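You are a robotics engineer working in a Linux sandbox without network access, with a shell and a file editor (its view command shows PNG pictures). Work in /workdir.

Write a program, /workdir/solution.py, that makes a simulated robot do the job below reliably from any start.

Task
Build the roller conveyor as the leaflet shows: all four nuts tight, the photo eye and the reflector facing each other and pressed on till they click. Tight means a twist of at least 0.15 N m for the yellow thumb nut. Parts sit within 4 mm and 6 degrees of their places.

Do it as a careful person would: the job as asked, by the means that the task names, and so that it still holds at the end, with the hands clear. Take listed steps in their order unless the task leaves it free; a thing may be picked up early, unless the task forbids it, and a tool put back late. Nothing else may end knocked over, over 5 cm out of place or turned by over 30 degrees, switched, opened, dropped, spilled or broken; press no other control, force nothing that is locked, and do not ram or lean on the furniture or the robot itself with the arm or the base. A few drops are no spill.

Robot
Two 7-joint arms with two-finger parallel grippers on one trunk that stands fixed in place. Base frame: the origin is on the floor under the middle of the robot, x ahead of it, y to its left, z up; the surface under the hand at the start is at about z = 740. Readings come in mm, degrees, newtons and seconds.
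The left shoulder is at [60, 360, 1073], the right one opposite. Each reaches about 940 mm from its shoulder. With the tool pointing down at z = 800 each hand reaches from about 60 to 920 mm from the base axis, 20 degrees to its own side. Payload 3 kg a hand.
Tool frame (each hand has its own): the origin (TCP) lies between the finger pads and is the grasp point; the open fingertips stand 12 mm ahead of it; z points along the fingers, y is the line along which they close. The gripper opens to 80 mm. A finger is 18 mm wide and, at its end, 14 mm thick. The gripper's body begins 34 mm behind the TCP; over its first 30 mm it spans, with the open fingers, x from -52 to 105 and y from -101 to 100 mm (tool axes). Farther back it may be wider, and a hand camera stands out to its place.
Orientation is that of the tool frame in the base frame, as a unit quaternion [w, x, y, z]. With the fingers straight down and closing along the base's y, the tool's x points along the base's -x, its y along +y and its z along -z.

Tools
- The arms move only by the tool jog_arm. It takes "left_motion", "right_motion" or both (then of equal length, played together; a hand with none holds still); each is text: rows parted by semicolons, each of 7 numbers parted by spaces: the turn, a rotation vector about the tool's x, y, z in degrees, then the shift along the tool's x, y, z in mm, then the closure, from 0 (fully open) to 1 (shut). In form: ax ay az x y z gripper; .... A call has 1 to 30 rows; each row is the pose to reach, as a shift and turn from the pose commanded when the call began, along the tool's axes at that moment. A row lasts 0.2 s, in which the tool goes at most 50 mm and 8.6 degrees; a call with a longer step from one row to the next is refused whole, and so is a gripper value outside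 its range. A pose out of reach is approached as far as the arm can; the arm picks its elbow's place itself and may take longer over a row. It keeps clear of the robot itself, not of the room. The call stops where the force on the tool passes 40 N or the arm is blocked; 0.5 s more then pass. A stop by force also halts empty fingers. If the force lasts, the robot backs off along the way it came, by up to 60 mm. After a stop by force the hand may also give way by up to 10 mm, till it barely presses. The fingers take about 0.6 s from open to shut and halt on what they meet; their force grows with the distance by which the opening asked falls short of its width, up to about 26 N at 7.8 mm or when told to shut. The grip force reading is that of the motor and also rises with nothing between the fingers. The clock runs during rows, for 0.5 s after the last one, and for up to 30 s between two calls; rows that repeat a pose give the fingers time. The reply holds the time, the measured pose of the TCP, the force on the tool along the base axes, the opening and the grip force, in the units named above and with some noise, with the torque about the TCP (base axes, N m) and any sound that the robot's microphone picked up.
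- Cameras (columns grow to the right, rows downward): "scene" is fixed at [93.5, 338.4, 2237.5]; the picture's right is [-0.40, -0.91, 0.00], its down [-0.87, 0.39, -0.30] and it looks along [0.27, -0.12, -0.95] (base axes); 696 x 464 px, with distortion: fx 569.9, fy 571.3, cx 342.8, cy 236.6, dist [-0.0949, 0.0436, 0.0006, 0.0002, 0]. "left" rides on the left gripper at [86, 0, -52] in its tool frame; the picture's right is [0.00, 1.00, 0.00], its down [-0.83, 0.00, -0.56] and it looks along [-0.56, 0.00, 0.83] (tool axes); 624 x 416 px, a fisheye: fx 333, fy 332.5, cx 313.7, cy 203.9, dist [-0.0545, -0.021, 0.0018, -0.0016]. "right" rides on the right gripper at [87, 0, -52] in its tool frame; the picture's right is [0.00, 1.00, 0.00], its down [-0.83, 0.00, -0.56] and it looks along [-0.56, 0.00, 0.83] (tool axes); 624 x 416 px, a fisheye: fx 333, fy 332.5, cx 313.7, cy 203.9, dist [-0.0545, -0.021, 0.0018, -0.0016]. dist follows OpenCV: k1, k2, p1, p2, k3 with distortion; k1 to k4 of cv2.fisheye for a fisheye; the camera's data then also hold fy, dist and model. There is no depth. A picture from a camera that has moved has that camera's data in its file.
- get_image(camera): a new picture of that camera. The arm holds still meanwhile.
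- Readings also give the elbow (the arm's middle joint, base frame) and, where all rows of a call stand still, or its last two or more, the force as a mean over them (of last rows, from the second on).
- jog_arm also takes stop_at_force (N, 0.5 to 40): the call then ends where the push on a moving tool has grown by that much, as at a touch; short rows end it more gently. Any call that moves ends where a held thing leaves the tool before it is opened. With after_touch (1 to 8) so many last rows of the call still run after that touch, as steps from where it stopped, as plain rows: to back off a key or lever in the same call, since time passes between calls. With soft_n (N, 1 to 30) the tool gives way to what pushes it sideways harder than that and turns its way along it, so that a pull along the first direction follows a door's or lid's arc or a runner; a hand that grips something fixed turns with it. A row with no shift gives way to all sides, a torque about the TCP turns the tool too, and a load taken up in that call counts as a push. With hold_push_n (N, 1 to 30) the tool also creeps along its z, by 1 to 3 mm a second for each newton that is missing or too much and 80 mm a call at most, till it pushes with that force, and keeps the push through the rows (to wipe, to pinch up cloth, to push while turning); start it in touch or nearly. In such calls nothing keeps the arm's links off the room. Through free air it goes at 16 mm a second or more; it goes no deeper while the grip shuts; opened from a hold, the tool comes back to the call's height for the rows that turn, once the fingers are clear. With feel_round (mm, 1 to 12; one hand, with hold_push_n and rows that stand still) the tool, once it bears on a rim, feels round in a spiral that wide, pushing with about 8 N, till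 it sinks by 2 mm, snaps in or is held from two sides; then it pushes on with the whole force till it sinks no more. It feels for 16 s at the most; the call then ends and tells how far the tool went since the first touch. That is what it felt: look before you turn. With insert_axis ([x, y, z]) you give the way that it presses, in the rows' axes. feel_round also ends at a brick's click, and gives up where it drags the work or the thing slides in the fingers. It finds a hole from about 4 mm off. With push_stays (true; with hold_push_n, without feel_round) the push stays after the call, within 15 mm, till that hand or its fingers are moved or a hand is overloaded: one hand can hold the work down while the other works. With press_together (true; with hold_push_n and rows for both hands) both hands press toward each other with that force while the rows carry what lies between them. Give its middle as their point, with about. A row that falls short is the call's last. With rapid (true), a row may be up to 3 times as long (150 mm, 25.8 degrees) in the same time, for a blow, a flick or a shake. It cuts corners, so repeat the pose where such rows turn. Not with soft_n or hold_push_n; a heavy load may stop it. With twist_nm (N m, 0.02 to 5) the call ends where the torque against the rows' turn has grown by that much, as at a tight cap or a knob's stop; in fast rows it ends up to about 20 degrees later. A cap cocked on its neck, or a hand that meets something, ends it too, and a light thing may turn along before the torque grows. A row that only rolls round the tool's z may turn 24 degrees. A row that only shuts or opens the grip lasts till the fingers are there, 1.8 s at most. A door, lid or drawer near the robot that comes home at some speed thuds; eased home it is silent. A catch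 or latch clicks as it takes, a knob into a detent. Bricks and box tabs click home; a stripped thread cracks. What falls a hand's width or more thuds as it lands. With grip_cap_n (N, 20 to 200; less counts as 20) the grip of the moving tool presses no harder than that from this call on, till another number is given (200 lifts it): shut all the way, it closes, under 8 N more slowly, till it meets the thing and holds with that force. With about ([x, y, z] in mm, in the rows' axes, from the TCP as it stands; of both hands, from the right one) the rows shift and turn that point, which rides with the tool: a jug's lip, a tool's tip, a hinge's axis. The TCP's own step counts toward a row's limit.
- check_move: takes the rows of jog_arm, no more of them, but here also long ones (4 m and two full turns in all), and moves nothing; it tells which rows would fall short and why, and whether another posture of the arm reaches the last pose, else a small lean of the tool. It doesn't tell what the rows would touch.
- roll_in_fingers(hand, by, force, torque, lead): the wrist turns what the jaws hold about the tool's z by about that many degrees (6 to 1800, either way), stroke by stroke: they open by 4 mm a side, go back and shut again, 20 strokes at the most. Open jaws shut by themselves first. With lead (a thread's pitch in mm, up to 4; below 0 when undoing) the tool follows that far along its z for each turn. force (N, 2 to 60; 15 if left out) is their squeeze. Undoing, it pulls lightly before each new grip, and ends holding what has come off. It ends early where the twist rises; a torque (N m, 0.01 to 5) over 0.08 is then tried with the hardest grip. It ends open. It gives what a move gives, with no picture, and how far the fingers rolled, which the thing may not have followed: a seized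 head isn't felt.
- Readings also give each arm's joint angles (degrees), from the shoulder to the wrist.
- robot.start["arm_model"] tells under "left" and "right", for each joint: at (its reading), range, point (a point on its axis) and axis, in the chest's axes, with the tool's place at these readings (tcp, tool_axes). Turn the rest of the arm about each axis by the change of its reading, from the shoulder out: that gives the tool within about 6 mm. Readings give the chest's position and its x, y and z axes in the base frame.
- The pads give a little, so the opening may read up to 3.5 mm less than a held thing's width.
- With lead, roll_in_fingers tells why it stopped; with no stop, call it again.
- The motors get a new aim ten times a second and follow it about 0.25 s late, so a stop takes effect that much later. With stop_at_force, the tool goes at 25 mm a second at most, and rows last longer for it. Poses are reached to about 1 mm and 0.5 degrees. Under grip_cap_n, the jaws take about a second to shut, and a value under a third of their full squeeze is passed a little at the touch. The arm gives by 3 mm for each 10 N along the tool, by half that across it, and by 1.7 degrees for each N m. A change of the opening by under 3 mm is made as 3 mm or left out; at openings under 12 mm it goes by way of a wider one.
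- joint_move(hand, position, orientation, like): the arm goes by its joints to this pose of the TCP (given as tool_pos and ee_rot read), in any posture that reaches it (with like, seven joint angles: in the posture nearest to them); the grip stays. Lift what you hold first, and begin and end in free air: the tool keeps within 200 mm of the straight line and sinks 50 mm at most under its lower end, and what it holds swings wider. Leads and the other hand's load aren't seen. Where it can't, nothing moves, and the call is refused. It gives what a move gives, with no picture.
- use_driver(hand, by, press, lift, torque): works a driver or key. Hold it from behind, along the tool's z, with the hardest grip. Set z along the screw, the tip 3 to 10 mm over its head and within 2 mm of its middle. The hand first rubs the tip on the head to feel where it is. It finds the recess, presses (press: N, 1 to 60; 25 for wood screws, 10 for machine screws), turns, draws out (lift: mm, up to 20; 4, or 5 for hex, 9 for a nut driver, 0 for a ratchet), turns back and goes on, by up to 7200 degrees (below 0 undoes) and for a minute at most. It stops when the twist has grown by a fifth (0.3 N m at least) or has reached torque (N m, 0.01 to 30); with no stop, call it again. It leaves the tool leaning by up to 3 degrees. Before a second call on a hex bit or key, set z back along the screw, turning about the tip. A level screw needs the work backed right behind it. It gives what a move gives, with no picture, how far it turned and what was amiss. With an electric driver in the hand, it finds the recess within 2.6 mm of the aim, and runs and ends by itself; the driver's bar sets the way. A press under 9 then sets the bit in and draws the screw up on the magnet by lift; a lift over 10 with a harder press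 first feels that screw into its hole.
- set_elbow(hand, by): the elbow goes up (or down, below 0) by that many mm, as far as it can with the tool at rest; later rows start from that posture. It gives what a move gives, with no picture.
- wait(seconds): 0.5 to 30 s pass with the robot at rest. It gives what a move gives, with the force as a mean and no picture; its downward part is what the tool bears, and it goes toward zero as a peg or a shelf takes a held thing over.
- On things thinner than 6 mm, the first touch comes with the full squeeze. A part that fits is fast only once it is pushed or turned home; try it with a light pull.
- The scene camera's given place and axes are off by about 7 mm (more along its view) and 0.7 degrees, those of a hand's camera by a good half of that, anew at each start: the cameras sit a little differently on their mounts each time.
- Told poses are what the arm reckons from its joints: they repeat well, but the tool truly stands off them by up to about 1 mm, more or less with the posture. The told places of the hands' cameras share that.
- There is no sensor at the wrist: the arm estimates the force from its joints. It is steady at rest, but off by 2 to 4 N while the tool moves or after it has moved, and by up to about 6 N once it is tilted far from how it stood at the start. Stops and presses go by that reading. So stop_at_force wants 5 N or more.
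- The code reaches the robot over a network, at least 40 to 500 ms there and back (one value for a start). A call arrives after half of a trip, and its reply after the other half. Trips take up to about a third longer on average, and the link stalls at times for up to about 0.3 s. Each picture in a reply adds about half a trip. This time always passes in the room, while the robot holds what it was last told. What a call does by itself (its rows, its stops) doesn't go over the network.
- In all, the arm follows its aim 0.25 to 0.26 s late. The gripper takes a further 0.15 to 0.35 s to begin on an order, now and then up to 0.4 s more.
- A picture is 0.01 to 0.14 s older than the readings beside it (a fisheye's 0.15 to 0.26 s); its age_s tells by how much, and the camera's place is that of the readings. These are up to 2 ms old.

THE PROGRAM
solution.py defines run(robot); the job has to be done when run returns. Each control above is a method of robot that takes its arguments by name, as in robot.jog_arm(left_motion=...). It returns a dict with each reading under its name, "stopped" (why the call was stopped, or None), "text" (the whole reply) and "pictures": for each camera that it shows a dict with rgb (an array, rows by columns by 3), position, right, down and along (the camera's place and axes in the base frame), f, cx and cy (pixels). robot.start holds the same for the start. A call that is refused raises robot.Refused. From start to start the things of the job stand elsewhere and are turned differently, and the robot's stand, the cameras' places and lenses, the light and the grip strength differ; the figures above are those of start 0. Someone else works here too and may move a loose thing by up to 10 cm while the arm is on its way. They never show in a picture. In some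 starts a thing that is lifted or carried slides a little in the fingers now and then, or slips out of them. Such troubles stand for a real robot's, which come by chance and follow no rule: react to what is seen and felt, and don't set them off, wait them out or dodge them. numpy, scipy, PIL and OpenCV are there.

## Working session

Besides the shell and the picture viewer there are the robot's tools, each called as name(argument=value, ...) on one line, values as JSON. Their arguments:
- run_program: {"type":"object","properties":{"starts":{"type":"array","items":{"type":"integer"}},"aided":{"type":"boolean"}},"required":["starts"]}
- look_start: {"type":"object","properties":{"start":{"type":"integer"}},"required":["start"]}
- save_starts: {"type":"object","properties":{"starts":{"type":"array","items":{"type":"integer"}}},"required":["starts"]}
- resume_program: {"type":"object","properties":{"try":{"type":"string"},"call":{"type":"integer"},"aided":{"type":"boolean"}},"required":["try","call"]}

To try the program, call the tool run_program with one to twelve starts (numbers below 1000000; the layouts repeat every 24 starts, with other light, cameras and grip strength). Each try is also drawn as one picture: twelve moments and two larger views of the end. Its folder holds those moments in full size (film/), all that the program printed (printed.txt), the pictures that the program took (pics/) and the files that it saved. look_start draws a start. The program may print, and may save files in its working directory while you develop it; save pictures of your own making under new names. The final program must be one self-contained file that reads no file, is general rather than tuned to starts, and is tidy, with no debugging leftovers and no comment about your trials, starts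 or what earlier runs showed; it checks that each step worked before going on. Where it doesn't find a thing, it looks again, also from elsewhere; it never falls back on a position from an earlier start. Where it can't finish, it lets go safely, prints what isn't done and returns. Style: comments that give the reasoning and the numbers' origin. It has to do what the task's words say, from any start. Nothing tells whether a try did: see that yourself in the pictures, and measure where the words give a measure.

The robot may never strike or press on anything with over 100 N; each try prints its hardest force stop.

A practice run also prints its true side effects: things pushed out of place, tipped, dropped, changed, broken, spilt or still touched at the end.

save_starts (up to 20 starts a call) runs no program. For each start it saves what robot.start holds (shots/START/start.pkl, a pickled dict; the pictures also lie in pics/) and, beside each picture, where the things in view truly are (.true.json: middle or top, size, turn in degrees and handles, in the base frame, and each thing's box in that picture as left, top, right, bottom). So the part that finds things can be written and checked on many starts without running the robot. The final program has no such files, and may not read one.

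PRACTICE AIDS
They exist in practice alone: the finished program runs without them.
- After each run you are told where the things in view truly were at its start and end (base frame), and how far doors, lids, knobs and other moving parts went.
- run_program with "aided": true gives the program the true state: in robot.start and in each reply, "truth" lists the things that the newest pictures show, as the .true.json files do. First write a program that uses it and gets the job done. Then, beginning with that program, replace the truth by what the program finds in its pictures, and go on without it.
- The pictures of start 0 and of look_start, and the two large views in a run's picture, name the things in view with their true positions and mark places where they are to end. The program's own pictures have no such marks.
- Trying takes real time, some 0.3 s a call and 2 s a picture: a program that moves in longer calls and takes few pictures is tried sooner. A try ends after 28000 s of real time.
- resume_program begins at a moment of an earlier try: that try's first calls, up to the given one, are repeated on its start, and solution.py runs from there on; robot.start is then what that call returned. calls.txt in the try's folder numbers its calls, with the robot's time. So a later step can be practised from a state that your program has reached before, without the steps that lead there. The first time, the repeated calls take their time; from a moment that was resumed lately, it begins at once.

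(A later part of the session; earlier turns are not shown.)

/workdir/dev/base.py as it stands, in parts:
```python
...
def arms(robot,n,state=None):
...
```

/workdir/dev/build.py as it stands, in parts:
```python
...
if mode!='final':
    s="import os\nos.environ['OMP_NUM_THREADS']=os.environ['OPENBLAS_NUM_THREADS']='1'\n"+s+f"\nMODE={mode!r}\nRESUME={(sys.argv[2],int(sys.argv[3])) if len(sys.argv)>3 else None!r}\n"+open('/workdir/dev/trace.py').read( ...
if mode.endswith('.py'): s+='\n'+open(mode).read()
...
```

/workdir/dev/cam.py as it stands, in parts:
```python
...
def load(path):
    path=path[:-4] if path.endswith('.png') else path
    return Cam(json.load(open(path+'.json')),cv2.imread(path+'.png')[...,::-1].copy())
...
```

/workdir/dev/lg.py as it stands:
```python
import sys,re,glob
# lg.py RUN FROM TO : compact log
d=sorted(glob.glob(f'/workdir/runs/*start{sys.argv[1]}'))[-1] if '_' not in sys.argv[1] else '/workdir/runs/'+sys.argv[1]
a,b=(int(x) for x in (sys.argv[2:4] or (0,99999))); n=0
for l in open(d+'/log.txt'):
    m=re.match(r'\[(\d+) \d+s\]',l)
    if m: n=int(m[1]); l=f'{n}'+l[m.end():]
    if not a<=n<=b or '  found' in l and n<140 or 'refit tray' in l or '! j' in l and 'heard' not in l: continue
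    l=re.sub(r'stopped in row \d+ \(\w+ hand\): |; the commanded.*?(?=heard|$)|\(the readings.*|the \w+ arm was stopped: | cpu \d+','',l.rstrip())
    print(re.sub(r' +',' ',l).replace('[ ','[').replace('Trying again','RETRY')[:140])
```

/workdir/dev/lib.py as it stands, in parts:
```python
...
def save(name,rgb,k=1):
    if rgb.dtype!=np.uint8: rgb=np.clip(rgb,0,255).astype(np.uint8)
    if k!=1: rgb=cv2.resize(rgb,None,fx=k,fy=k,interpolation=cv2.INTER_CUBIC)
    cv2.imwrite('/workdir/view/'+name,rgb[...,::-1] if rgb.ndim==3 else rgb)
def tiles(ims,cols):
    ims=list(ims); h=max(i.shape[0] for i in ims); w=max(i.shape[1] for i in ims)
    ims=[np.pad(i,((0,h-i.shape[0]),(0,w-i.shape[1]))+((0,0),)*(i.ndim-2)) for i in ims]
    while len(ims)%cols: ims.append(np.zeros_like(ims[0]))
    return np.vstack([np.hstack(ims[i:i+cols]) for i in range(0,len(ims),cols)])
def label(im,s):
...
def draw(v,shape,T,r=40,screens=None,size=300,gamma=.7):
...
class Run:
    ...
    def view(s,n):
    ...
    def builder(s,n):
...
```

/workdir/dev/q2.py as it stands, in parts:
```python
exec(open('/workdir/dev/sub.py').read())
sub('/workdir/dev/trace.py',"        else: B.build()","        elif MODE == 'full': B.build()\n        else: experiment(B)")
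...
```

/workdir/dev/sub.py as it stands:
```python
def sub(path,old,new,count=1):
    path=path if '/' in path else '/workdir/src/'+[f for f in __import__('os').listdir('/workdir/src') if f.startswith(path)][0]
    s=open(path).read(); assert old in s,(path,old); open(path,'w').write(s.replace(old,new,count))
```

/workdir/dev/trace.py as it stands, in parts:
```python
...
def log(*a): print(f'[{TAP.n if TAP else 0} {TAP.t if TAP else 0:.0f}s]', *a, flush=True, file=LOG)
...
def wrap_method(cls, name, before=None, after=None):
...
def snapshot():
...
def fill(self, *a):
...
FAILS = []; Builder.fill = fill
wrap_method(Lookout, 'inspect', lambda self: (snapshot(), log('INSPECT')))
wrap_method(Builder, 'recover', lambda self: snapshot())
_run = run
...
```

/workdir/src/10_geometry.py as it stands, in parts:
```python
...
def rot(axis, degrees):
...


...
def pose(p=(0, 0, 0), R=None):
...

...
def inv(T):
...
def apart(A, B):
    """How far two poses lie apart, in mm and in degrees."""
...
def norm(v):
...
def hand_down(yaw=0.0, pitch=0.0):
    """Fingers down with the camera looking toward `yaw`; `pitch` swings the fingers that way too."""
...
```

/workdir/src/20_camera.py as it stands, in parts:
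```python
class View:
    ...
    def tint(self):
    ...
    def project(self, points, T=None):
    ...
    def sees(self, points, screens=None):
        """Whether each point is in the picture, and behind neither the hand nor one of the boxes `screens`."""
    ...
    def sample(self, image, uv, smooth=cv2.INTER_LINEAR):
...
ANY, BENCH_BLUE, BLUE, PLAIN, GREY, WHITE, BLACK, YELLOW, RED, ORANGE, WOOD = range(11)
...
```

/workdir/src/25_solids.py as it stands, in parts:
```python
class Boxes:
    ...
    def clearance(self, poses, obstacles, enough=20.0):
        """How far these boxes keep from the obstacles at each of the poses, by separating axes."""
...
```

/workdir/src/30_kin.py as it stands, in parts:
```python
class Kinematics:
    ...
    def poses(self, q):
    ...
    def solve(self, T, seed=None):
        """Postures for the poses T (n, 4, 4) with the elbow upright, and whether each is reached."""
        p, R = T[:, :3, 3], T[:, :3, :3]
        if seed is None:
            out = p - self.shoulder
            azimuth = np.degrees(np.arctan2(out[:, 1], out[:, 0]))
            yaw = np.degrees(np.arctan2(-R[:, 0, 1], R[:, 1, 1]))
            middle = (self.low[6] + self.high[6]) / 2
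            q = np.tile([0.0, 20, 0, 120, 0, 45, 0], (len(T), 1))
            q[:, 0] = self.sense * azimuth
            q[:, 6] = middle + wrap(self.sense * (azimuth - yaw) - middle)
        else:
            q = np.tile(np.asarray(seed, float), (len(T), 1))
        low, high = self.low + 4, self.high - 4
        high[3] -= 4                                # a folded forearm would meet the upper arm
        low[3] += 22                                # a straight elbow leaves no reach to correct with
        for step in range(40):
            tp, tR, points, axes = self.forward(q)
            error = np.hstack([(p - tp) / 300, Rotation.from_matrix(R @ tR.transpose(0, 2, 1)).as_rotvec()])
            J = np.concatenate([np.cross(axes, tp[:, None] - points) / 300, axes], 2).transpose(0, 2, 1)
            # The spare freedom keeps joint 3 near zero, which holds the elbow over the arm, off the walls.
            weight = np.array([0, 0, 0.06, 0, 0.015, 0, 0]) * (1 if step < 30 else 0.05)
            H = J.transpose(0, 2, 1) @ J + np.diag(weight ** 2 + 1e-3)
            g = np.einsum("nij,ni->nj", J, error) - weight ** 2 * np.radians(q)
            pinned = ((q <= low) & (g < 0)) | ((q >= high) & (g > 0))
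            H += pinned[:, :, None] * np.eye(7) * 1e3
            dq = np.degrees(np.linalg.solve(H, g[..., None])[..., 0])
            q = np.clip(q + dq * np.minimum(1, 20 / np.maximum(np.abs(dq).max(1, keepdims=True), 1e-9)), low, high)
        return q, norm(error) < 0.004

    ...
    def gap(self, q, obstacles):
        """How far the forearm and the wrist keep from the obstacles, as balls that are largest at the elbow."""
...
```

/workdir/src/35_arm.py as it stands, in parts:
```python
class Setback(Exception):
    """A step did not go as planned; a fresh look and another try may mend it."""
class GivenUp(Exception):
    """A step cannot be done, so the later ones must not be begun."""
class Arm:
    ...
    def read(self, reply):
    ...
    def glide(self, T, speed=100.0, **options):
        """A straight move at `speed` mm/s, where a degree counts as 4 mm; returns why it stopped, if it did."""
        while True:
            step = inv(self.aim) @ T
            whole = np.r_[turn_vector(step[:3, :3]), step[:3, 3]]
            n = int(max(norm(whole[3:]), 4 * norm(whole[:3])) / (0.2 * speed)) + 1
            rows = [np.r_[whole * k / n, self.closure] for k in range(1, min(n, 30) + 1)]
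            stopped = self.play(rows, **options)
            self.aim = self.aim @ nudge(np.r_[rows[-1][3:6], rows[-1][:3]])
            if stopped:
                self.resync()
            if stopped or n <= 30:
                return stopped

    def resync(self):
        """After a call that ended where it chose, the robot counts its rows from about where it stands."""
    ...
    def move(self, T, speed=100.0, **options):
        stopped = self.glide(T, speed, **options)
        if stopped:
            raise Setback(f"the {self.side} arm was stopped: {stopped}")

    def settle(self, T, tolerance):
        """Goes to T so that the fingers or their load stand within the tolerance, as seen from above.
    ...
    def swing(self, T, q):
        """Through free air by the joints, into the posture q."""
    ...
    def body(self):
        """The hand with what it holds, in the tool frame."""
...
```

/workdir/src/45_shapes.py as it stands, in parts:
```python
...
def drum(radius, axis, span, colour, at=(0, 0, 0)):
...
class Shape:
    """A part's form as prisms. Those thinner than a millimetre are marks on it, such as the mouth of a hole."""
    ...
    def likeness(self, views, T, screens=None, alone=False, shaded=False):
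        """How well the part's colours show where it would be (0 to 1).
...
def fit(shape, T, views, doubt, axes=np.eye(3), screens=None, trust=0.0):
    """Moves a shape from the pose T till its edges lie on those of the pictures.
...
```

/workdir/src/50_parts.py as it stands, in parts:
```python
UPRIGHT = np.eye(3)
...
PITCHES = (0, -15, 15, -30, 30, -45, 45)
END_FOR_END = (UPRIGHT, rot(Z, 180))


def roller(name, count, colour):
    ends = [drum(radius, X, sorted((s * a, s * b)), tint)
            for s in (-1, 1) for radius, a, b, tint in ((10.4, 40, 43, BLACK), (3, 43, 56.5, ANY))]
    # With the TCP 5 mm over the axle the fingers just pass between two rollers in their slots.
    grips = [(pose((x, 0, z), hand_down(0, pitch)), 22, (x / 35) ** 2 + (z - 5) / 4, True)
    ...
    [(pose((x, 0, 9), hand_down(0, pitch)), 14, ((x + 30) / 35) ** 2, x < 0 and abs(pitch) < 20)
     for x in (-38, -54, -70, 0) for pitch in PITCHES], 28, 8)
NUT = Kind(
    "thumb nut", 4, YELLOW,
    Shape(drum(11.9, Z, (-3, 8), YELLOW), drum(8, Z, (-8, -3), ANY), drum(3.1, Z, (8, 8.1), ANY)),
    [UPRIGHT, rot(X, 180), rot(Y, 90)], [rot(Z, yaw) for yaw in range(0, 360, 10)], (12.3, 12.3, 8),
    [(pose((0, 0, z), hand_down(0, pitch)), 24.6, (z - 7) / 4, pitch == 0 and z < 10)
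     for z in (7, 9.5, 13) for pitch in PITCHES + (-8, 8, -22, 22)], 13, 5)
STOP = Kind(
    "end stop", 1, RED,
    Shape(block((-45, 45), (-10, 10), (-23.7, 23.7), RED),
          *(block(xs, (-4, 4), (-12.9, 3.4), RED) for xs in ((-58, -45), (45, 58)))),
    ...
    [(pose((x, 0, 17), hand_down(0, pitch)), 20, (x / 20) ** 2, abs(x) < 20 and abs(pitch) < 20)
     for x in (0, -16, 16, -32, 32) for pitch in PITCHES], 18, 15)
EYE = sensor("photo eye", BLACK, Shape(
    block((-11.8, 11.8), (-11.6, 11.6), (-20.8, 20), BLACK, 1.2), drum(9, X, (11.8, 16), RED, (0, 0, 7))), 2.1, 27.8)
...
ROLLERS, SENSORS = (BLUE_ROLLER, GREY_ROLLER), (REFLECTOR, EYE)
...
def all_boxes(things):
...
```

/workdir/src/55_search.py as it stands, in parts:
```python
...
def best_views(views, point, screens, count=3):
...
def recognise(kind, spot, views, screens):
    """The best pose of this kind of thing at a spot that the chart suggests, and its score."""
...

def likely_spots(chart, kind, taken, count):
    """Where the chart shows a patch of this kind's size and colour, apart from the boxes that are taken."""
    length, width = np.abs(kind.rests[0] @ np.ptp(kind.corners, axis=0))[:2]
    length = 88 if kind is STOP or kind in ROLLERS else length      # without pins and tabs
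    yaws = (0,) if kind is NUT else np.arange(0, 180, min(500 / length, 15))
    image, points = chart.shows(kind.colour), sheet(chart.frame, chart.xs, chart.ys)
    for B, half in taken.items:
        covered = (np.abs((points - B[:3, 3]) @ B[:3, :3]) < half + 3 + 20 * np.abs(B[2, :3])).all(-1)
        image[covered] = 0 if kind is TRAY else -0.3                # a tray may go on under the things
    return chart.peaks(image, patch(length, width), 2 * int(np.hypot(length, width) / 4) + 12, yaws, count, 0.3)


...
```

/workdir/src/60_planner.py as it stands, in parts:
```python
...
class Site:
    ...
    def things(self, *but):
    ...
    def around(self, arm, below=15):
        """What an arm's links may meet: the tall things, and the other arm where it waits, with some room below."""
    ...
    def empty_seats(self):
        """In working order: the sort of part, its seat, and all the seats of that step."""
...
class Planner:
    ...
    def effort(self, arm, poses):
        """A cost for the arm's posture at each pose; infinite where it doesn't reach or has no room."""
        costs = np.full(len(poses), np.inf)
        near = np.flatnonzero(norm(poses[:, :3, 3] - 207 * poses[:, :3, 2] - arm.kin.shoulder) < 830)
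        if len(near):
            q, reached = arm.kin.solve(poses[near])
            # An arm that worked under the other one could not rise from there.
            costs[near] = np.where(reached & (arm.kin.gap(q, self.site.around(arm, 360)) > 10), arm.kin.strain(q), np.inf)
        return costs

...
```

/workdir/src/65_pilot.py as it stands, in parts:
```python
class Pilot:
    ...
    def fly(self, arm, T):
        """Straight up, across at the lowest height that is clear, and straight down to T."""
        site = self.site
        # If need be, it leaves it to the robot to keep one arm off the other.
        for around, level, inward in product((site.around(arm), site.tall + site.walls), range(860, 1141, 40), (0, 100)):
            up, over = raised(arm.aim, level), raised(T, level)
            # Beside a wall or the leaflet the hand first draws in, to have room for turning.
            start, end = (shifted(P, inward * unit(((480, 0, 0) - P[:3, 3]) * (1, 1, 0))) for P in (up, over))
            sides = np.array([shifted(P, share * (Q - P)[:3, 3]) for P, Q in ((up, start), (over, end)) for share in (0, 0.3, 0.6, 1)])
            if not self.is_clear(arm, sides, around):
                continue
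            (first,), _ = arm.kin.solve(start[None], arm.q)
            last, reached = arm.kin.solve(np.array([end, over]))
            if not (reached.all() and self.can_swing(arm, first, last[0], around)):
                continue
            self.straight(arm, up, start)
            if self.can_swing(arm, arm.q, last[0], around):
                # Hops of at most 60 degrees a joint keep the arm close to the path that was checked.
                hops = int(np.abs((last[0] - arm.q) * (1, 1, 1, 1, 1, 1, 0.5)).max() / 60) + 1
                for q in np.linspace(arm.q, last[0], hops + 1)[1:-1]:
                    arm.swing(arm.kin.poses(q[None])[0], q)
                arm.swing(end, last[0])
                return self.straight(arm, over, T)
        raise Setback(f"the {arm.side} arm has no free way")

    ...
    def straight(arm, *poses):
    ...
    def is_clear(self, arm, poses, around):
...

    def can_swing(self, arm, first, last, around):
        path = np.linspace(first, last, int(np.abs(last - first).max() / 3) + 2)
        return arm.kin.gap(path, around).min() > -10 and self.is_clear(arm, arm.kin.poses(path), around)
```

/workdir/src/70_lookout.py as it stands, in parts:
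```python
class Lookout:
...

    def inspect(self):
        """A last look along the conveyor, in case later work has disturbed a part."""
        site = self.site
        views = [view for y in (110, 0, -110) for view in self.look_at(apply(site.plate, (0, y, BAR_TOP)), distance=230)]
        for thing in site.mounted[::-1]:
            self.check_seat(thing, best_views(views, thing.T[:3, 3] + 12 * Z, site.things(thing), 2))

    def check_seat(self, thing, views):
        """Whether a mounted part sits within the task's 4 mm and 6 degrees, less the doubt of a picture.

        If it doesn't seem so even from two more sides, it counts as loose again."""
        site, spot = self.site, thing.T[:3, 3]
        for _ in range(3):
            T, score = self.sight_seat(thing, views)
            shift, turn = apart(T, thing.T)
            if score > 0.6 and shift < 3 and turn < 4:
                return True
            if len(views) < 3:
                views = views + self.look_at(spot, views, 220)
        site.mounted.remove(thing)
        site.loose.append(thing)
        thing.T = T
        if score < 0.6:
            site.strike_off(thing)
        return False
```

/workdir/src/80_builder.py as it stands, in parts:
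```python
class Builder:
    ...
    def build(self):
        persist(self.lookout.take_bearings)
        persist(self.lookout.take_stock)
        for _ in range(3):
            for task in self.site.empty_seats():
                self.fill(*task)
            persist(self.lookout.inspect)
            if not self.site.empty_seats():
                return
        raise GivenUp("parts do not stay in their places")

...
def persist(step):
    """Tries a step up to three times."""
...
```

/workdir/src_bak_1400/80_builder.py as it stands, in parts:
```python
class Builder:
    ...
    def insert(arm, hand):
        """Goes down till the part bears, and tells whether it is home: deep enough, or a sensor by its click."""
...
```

View /workdir/view/nuts.png

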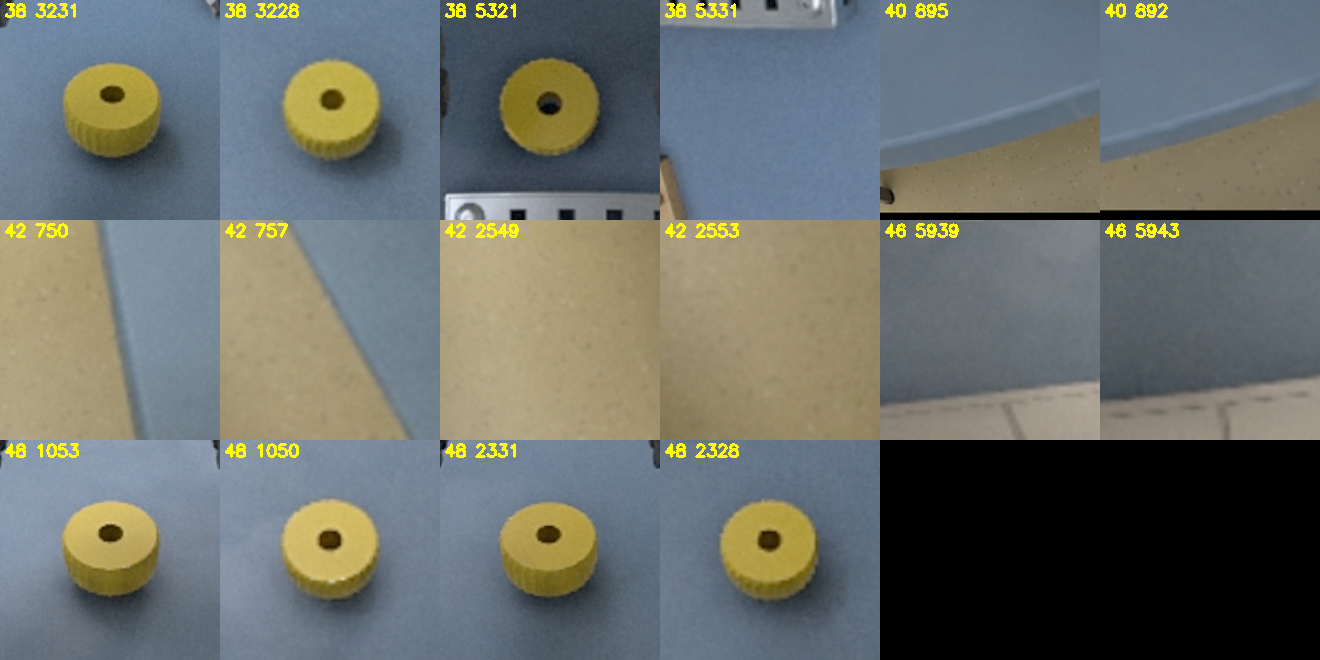

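```bash
cd /workdir && cp -r src src_bak_1730 && cat > dev/e.py <<'E'
exec(open('dev/sub.py').read())
# reach on the way up
sub('60','''        near = np.flatnonzero(norm(poses[:, :3, 3] - 207 * poses[:, :3, 2] - arm.kin.shoulder) < 830)
''','''        wrist = poses[:, :3, 3] - 207 * poses[:, :3, 2] - arm.kin.shoulder
        # With the elbow folded the wrist stays 315 mm from the shoulder, and it has to pass there as it rises.
        near = np.flatnonzero((norm(wrist) < 830) & (norm(np.maximum(wrist, (-1e3, -1e3, 0))) > 315))
''')
sub('35','''        stopped = self.glide(T, speed, **options)
        if stopped:
            raise Setback(f"the {self.side} arm was stopped: {stopped}")
''','''        stopped = self.glide(T, speed, **options)
        if stopped or apart(self.T, T)[0] > 6:
            self.resync()
            raise Setback(f"the {self.side} arm fell short: {stopped or 'out of reach'}")
''')
sub('35','''            self.resync()
            raise Setback(f"the {self.side} arm was stopped: {stopped}")

    def fingers''','''            self.resync()
            raise Setback(f"the {self.side} arm fell short: {stopped}")

    def fingers''')
# no end inspection
s=open('src/70_lookout.py').read()
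a=s.index('    def inspect(self):'); b=s.index('    def check_seat')
open('src/70_lookout.py','w').write(s[:a]+s[b:])
sub('80','''        for _ in range(3):
            for task in self.site.empty_seats():
                self.fill(*task)
            persist(self.lookout.inspect)
            if not self.site.empty_seats():
                return
        raise GivenUp("parts do not stay in their places")
''','''        for task in self.site.empty_seats():
            self.fill(*task)
''')
sub('dev/trace.py',"wrap_method(Lookout, 'inspect', lambda self: (snapshot(), log('INSPECT')))\n","")
E
python dev/e.py; grep -h "seat " runs/031_*/log.txt runs/026*/log.txt | awk '{print}' | wc -l
cat > dev/q.py <<'E'
import glob,re,numpy as np,collections
D=collections.defaultdict(list)
for f in glob.glob('/workdir/runs/031_*/log.txt')+glob.glob('/workdir/runs/026_*/log.txt'):
    for l in open(f):
        if 'INSPECT' in l: break
        m=re.match(r'\[(\d+) .*?\]   seat (.*?) \[(.*?)\] \[(.*?)\] ([\d.]+)',l)
        if m:
            a,b=(np.linalg.norm([float(x) for x in m[i].split()]) for i in (3,4)); D[m[2]].append((a,b,float(m[5])))
            if a>1.8 or b>2.5 or float(m[5])<0.7: print(f[-20:-8],l.rstrip())
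for k,v in D.items(): v=np.array(v); print(k,len(v),np.median(v,0).round(2),v.max(0).round(2),v.min(0)[2])
E
python dev/q.py
```

```text
442
/031_start64 [174 270s]   seat blue roller [-1.7 -0.1 -1. ] [ 0.  -0.5 -0.3] 0.90
/031_start70 [724 1665s]   seat reflector [-0.1 -1.9 -0.7] [ 0.3  0.  -0.3] 0.76
/031_start71 [320 563s]   seat grey roller [ 0.2  2.  -0.2] [0.  1.1 3. ] 0.74
/031_start57 [740 2030s]   seat end stop [ 0.  -1.2 -1.5] [ 0.3  0.3 -0.1] 0.98
/026_start58 [197 307s]   seat grey roller [0.3 2.5 0.1] [-0.   0.7  2.3] 0.67
/026_start58 [549 991s]   seat thumb nut [ 1.5 -1.5  0.3] [ 0.4  0.7 -0. ] 0.95
/026_start58 [967 2077s]   seat reflector [-0.1 -1.8 -0.7] [0.3 0.  0.1] 0.77
/026_start49 [718 1704s]   seat end stop [ 0.9 -0.7 -1.5] [ 0.3 -0.1 -0. ] 0.93
blue roller 32 [1.11 0.21 0.9 ] [1.97 0.85 0.93] 0.86
grey roller 96 [0.6  0.71 0.83] [2.52 3.2  0.93] 0.67
guide rail 32 [0.97 0.3  0.98] [1.78 0.85 1.  ] 0.88
thumb nut 62 [1.29 0.42 0.93] [2.14 1.2  0.97] 0.9
end stop 14 [1.5  0.39 0.96] [1.92 0.83 0.99] 0.93
reflector 14 [1.14 0.52 0.82] [2.03 1.5  0.95] 0.76
photo eye 13 [1.1  0.63 0.92] [1.39 0.94 0.94] 0.9
```

```bash
cd /workdir && cat > dev/e.py <<'E'
exec(open('dev/sub.py').read())
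sub('30','''            q = np.tile(np.asarray(seed, float), (len(T), 1))
''','''            q = seed + np.zeros((len(T), 7))
''')
sub('65','''            if not (reached.all() and self.can_swing(arm, first, last[0], around)):
                continue
            self.straight(arm, up, start)
            if self.can_swing(arm, arm.q, last[0], around):
                # Hops of at most 60 degrees a joint keep the arm close to the path that was checked.
                hops = int(np.abs((last[0] - arm.q) * (1, 1, 1, 1, 1, 1, 0.5)).max() / 60) + 1
                for q in np.linspace(arm.q, last[0], hops + 1)[1:-1]:
                    arm.swing(arm.kin.poses(q[None])[0], q)
                arm.swing(end, last[0])
                return self.straight(arm, over, T)
''','''            if not (reached.all() and self.hops(arm, first, last[0], around)):
                continue
            self.straight(arm, up, start)
            hops = self.hops(arm, arm.q, last[0], around)
            if hops:
                for q in hops[1:-1]:
                    arm.swing(arm.kin.poses(q[None])[0], q)
                arm.swing(end, last[0])
                return self.straight(arm, over, T)
''')
sub('65','''    def can_swing(self, arm, first, last, around):
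        path = np.linspace(first, last, int(np.abs(last - first).max() / 3) + 2)
        return arm.kin.gap(path, around).min() > -10 and self.is_clear(arm, arm.kin.poses(path), around)
''','''    def hops(self, arm, first, last, around):
        """Postures from the first to the last between which the arm swings freely, or None."""
        # At most 60 degrees a joint keep the arm close to the path that was checked.
        count = int(np.abs((last - first) * (1, 1, 1, 1, 1, 1, 0.5)).max() / 60) + 1
        routes = [np.linspace(first, last, count + 1)]
        if arm.load:        # a load is best kept on the straight line, not swung out toward the bench's edge
            seeds = np.linspace(first, last, 2 * count + 1)
            poses = arm.kin.poses(seeds)
            poses[:, :3, 3] = np.linspace(poses[0, :3, 3], poses[-1, :3, 3], len(poses))
            between, reached = arm.kin.solve(poses[1:-1], seeds[1:-1])
            if reached.all() and np.abs(between - seeds[1:-1]).max() < 30:
                routes.insert(0, np.vstack([first, between, last]))
        for route in routes:
            path = np.vstack([np.linspace(a, b, int(np.abs(b - a).max() / 3) + 2) for a, b in zip(route, route[1:])])
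            if arm.kin.gap(path, around).min() > -10 and self.is_clear(arm, arm.kin.poses(path), around):
                return list(route)
        return None
''')
E
python dev/e.py; cat > dev/q.py <<'E'
exec(open('/workdir/dev/lib.py').read())
R=Run(64); B=R.builder(822); arm=B.arms[1]; arm.load=[t for t in B.site.loose if t.kind is EYE][0]
arm.read(R.replies[833][2]); arm.grip=inv(arm.T)@arm.load.T
first=np.array(R.replies[836][2]['right_joint angles'])
print(R.replies[837][1],R.replies[838][1])
q1,q2=(np.array(R.replies[n][1]['like']) for n in (837,838))
for last in (q2,first+3*(q1-first)):
    h=B.pilot.hops(arm,first,last,B.site.around(arm)); print(np.array(h)); print(arm.kin.poses(np.array(h))[:,:3,3])
E
OMP_NUM_THREADS=1 python dev/q.py; (OMP_NUM_THREADS=1 python dev/p1.py a > /tmp/pa.txt 2>&1 &) ; (OMP_NUM_THREADS=1 python dev/p1.py b > /tmp/pb.txt 2>&1 &); python dev/lg.py 56 560 680
```

```text
{'hand': 'right', 'position': [401.917520700149, -18.527088425827614, 869.1166429786397], 'orientation': [np.float64(-0.11847489372436464), np.float64(-0.6495489918301389), np.float64(0.7086350348147172), np.float64(0.24876935945287776)], 'like': [34.53426555092821, 17.47719417659192, 2.4001264180443966, 127.76538690356142, 31.86706103798408, 56.97448484492929, -71.00586853398069]} {'hand': 'right', 'position': [482.0385481225127, -4.788606827428879, 909.0840204479414], 'orientation': [np.float64(-0.27027780434958), np.float64(0.6540537100952996), np.float64(-0.6525083408691782), np.float64(-0.27091791724191366)], 'like': [34.36853110185641, 12.254388353183838, 0.7002528360887936, 133.63077380712284, 83.83412207596815, 35.54896968985859, -127.91173706796138]}
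[[  34.7    22.7     4.1   121.9   -20.1    78.4   -14.1 ]
 [  34.53   17.48    2.4   127.77   31.87   56.97  -71.01]
 [  34.37   12.25    0.7   133.63   83.83   35.55 -127.91]]
[[ 424.84 -143.65  861.27]
 [ 402.12  -17.66  867.99]
 [ 482.24   -3.92  907.96]]
[[  34.7    22.7     4.1   121.9   -20.1    78.4   -14.1 ]
 [  34.53   17.48    2.4   127.77   31.87   56.97  -71.01]
 [  34.37   12.25    0.7   133.63   83.83   35.55 -127.91]
 [  34.2     7.03   -1.    139.5   135.8    14.12 -184.82]]
[[ 424.84 -143.65  861.27]
 [ 402.12  -17.66  867.99]
 [ 482.24   -3.92  907.96]
 [ 494.2  -105.12  902.54]]
570 ! joint_move stopped (left hand): the held thing left the toolheard: thud
RETRY: stopped (left hand): the held thing left the tool
586 rejected thumb nut (620,411,748) 0.62
586 missing {'thumb nut': 1}
596 rejected thumb nut (620,411,748) 0.62
596 missing {'thumb nut': 1}
605 rejected thumb nut (619,411,748) 0.64
605 missing {'thumb nut': 1}
614 rejected thumb nut (619,411,748) 0.56
614 missing {'thumb nut': 1}
623 rejected thumb nut (619,411,748) 0.56
623 missing {'thumb nut': 1}
623 PICK left thumb nut (391,296,748) -> (616,-42,834) lean 0 cost 1.0
630 refit thumb nut (391,296,748) [0.1 1.5 0. ] 0.0
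642 load [0.2 0.3 0.5] [0. 0. 0.]
648 insert True [1.4 -0.4 5.5] F [3.1 -1.2 1.4]
651 ! roll_in_fingers the twist at the wrist rose to the torque asked for
661 twist 0.45
661 tight True (617,-43,842)
666 seat thumb nut [0.8 1.3 0.5] [-0.1 0.3 0. ] 0.92
666 PICK left thumb nut (325,359,748) -> (513,186,834) lean 0 cost 3.4
```

```bash
cd /workdir && cat >> dev/q.py <<'E'
seeds=np.linspace(first,last,7); poses=arm.kin.poses(seeds); print(poses[:,:3,3]); poses[:, :3, 3] = np.linspace(poses[0, :3, 3], poses[-1, :3, 3], len(poses))
b,ok=arm.kin.solve(poses,seeds); print(b,ok); print(b-seeds)
path=np.vstack([np.linspace(x,y,10) for x,y in zip(b,b[1:])]); print(arm.body().clearance(arm.kin.poses(path),B.site.things(arm.load),18.).round())
E
OMP_NUM_THREADS=1 python dev/q.py | tail -26
```

```text
 [ 402.12  -17.66  867.99]
 [ 482.24   -3.92  907.96]
 [ 494.2  -105.12  902.54]]
[[ 424.84 -143.65  861.27]
 [ 393.74  -76.34  853.83]
 [ 402.12  -17.66  867.99]
 [ 439.23    9.5   890.54]
 [ 482.24   -3.92  907.96]
 [ 506.05  -49.5   911.88]
 [ 494.2  -105.12  902.54]]
[[  39.05   22.62   -0.37  122.01  -18.67   77.9   -15.3 ]
 [  29.73   18.61    0.04  124.29    2.22   70.13  -48.32]
 [  22.56   14.64    0.4   130.12   25.1    61.52  -79.33]
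 [  19.43   10.55    0.54  137.73   50.96   52.03 -109.18]
 [  21.5     7.01    0.38  143.92   80.05   41.78 -137.39]
 [  27.58    5.35    0.07  145.19  109.99   29.49 -162.78]
 [  34.08    7.03   -0.88  139.49  135.81   14.11 -184.84]] [ True  True  True  True  True  True  True]
[[  4.35  -0.08  -4.47   0.11   1.43  -0.5   -1.2 ]
 [ -4.89  -1.48  -3.21  -0.54  -3.67   2.45  -5.77]
 [-11.98  -2.84  -2.     2.35  -6.77   4.54  -8.33]
 [-15.02  -4.31  -1.01   7.03  -6.89   5.77  -9.72]
 [-12.87  -5.24  -0.32  10.29  -3.78   6.23  -9.48]
 [ -6.7   -4.29   0.22   8.63   0.17   4.65  -6.41]
 [ -0.12   0.     0.12  -0.     0.01  -0.01  -0.02]]
[18. 18. 18. 18. 18. 16. 14. 12. 10.  7.  7.  7.  7.  7.  7.  7.  6.  6.  6.  7.  7.  6.  7.  8. 10. 12. 14. 17. 18. 18. 18. 18. 18. 18. 18. 18. 18. 18. 18. 18. 18. 18.
 18. 18. 18. 18. 18. 18. 18. 18. 18. 18. 18. 18. 18. 18. 18. 18. 18. 18.]
```

```bash
cd /workdir && cat > dev/e.py <<'E'
exec(open('dev/sub.py').read())
s=open('src/65_pilot.py').read()
a=s.index('        routes = [np.linspace(first')
s=s[:a]+'''        route = np.linspace(first, last, count * (2 if arm.load else 1) + 1)
        if arm.load:        # a load is best kept on the straight line, not swung out toward the bench's edge
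            poses = arm.kin.poses(route)
            poses[:, :3, 3] = np.linspace(poses[0, :3, 3], poses[-1, :3, 3], len(poses))
            between, reached = arm.kin.solve(poses[1:-1], route[1:-1])
            if reached.all() and np.abs(between - route[1:-1]).max() < 30:
                route[1:-1] = between
        path = np.vstack([np.linspace(a, b, int(np.abs(b - a).max() / 3) + 2) for a, b in zip(route, route[1:])])
        free = arm.kin.gap(path, around).min() > -10 and self.is_clear(arm, arm.kin.poses(path), around)
        return list(route) if free else []
'''
s=s.replace('swings freely, or None.','swings freely; none if it cannot.')
open('src/65_pilot.py','w').write(s)
E
python dev/e.py; cat > dev/q.py <<'E'
exec(open('/workdir/dev/lib.py').read())
R=Run(56); B=R.builder(600); P=np.r_[620,411,760.]
print([(t.kind.name,t.T[:3,3]) for t in B.site.loose])
vs=[R.view(n) for n in R.meta if 570<n<623]
vs=[v for v in vs if v.sees(P[None])[0]]
save('nuts.png',tiles([label(draw(v,None,pose(P),40,size=220),f'{v.n}') for v in vs][:18],6))
E
OMP_NUM_THREADS=1 python dev/q.py
```

```text
[('end stop', array([ 426.33, -250.84,  763.66])), ('reflector', array([ 443.03, -141.41,  751.62])), ('thumb nut', array([325.02, 359.97, 748.  ])), ('thumb nut', array([391.29, 296.24, 747.98])), ('photo eye', array([ 509.79, -438.35,  751.5 ])), ('tray', array([594.25, 370.48, 744.  ])), ('tray', array([ 560.43, -234.71,  743.93]))]
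```

View /workdir/view/nuts.png

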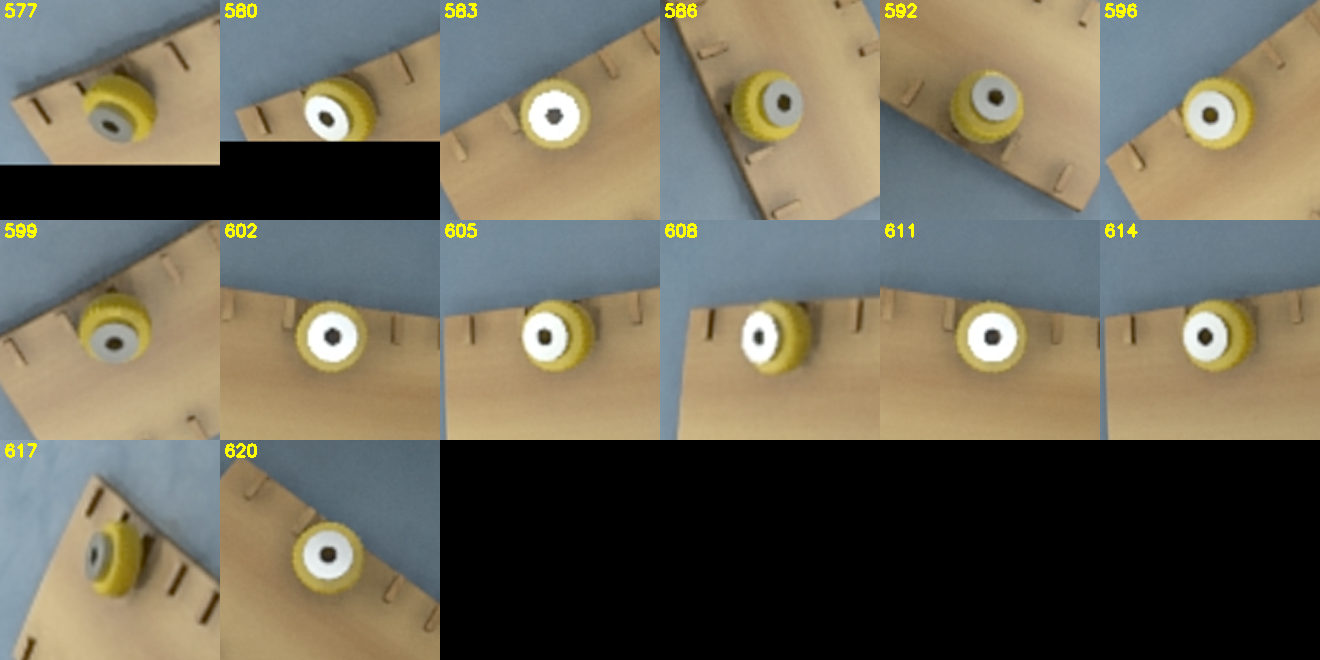

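```bash
cd /workdir && cat /tmp/pa.txt /tmp/pb.txt; cat > dev/e.py <<'E'
exec(open('dev/sub.py').read())
# parts
sub('50','''END_FOR_END = (UPRIGHT, rot(Z, 180))
''','''END_FOR_END = (UPRIGHT, rot(Z, 180))


def side_grips(off_middle, height, width):
    """For a long part that has fallen on its side. They leave room beside them for the other hand."""
    return [(pose(R=rot(X, -90) @ R) @ pose((off_middle, 0, height), hand_down()), width, 1, False) for R in END_FOR_END]
''')
sub('50','''     for x in (-38, -54, -70, 0) for pitch in PITCHES], 28, 8)''','''     for x in (-38, -54, -70, 0) for pitch in PITCHES] + side_grips(40, 8, 16), 28, 8)''')
sub('50','''     for x in (0, -16, 16, -32, 32) for pitch in PITCHES], 18, 15)''','''     for x in (0, -16, 16, -32, 32) for pitch in PITCHES] + side_grips(33, 6, 47.4), 18, 15)''')
sub('50','''    Shape(drum(11.9, Z, (-3, 8), YELLOW), drum(8, Z, (-8, -3), ANY), drum(3.1, Z, (8, 8.1), ANY)),''',
'''    Shape(drum(11.9, Z, (-3, 8), YELLOW), drum(8, Z, (-7.9, -3), ANY), drum(8, Z, (-8, -7.9), PLAIN),
          *(drum(3.1, Z, (z, z + 0.1), ANY) for z in (-8.1, 8))),''')
sub('50','''     for z in (7, 9.5, 13) for pitch in PITCHES + (-8, 8, -22, 22)], 13, 5)''','''     for z in (7, 9.5, 13) for pitch in PITCHES + (-8, 8, -22, 22)]
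    # These four turn it by a quarter: from its back onto its rim, and from there onto its foot.
    + [(pose((-5 * np.sign(pitch), 0, z), hand_down(0, pitch)), 24.6, 1.5, False)
       for z, pitch in ((9.5, 45), (9.5, -45), (-9, 135), (-9, -135))], 13, 5)''')
# recognition
sub('55','''def likely_spots(''','''def recognise_fallen(kind, spot, views, screens):
    """The same for a thing that may have fallen onto others, and so may lie at any height and slant."""
    views = best_views(views, spot[:3, 3], screens)
    if len(views) < 2:
        return spot, 0.0
    # Its middle is near that of the space in which all views show its colour.
    grid = np.stack(np.meshgrid(*[np.arange(-36, 37, 3.0)] * 3), -1)
    votes = np.prod([view.sample(view.tint[kind.colour], view.project(spot[:3, 3] + grid)) for view in views], 0)
    middle = spot[:3, 3] + np.average(grid, (0, 1, 2), votes * np.exp(-(norm(grid) / 30) ** 2) + 1e-9)
    dice, length = np.random.default_rng(0), np.ptp(kind.corners[:, 0])
    if length < 80:
        turns = Rotation.random(400, dice).as_matrix()
    else:       # the chart has told which way a long thing points, and one end is at most 40 mm over the other
        turns = [spot[:3, :3] @ rot(Y, np.degrees(slope / length)) @ R @ rest
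                 for slope in range(-40, 41, 10) for R in END_FOR_END for rest in kind.rests]
    guesses = sorted((pose(middle, R) for R in turns), key=lambda T: -kind.shape.likeness(views, T, screens, alone=True))
    fits, turn = [], min(800 / length, 15)
    for T in guesses[:12]:
        for share in (1, 0.4):
            doubt = share * np.array([5, 5, 6, 0 if kind in ROLLERS else 15, turn, 0 if kind is NUT else turn])
            T, score = fit(kind.shape, T, views, doubt, T[:3, :3], screens)
        fits.append((T, score))
    return max(fits, key=lambda f: f[1])


def likely_spots(''')
E
python dev/e.py; cat > dev/q.py <<'E'
exec(open('/workdir/dev/lib.py').read())
R=Run(56); B=R.builder(600); site=B.site
screens=site.frame+site.tall+all_boxes(site.mounted)
for ns in ((577,580),(577,580,583,586),(602,605),(611,614),(586,592,599,608)):
    vs=[R.view(n) for n in ns]; t0=time.time()
    T,s=recognise_fallen(NUT,pose((619,411,753)),vs,screens); print(ns,T[:3,3],T[:3,2],s,time.time()-t0,recognise(NUT,pose((619,411,753)),vs,screens)[1])
save('nuts.png',tiles([label(draw(v,NUT.shape,T,30,size=300),f'{v.n}') for v in vs],4))
E
OMP_NUM_THREADS=1 python dev/q.py
```

```text
0 26s 2 [] 
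2 23s 3 [] 
4 23s 5 [] 
6 27s 5 [] 
8 29s 5 [] 
10 31s 5 [] 
12 70s 7 [] 
1 43s 4 [] 
3 38s 6 [] 
5 25s 4 [] 
7 27s 5 [] 
9 27s 4 [] 
11 21s 2 [] 
13 25s 3 [] 
15 22s 4 [] 
(577, 580) [619.35 405.09 755.32] [ 0.05 -0.93 -0.37] 0.7280620822905107 6.308377504348755 0.6595371667976696
(577, 580, 583, 586) [618.07 409.65 758.88] [ 0.19 -0.19 -0.96] 0.8766501549919059 10.934232234954834 0.6023335723661466
(602, 605) [617.96 410.63 758.67] [ 0.23 -0.12 -0.97] 0.8258833576679047 7.06269645690918 0.5116756257264402
(611, 614) [618.87 410.16 758.16] [ 0.31 -0.16 -0.94] 0.8183981698608528 6.884439706802368 0.5161381336721808
(586, 592, 599, 608) [618.95 409.76 760.99] [ 0.22 -0.19 -0.96] 0.8993464505569867 10.024701833724976 0.6422684818265167
```

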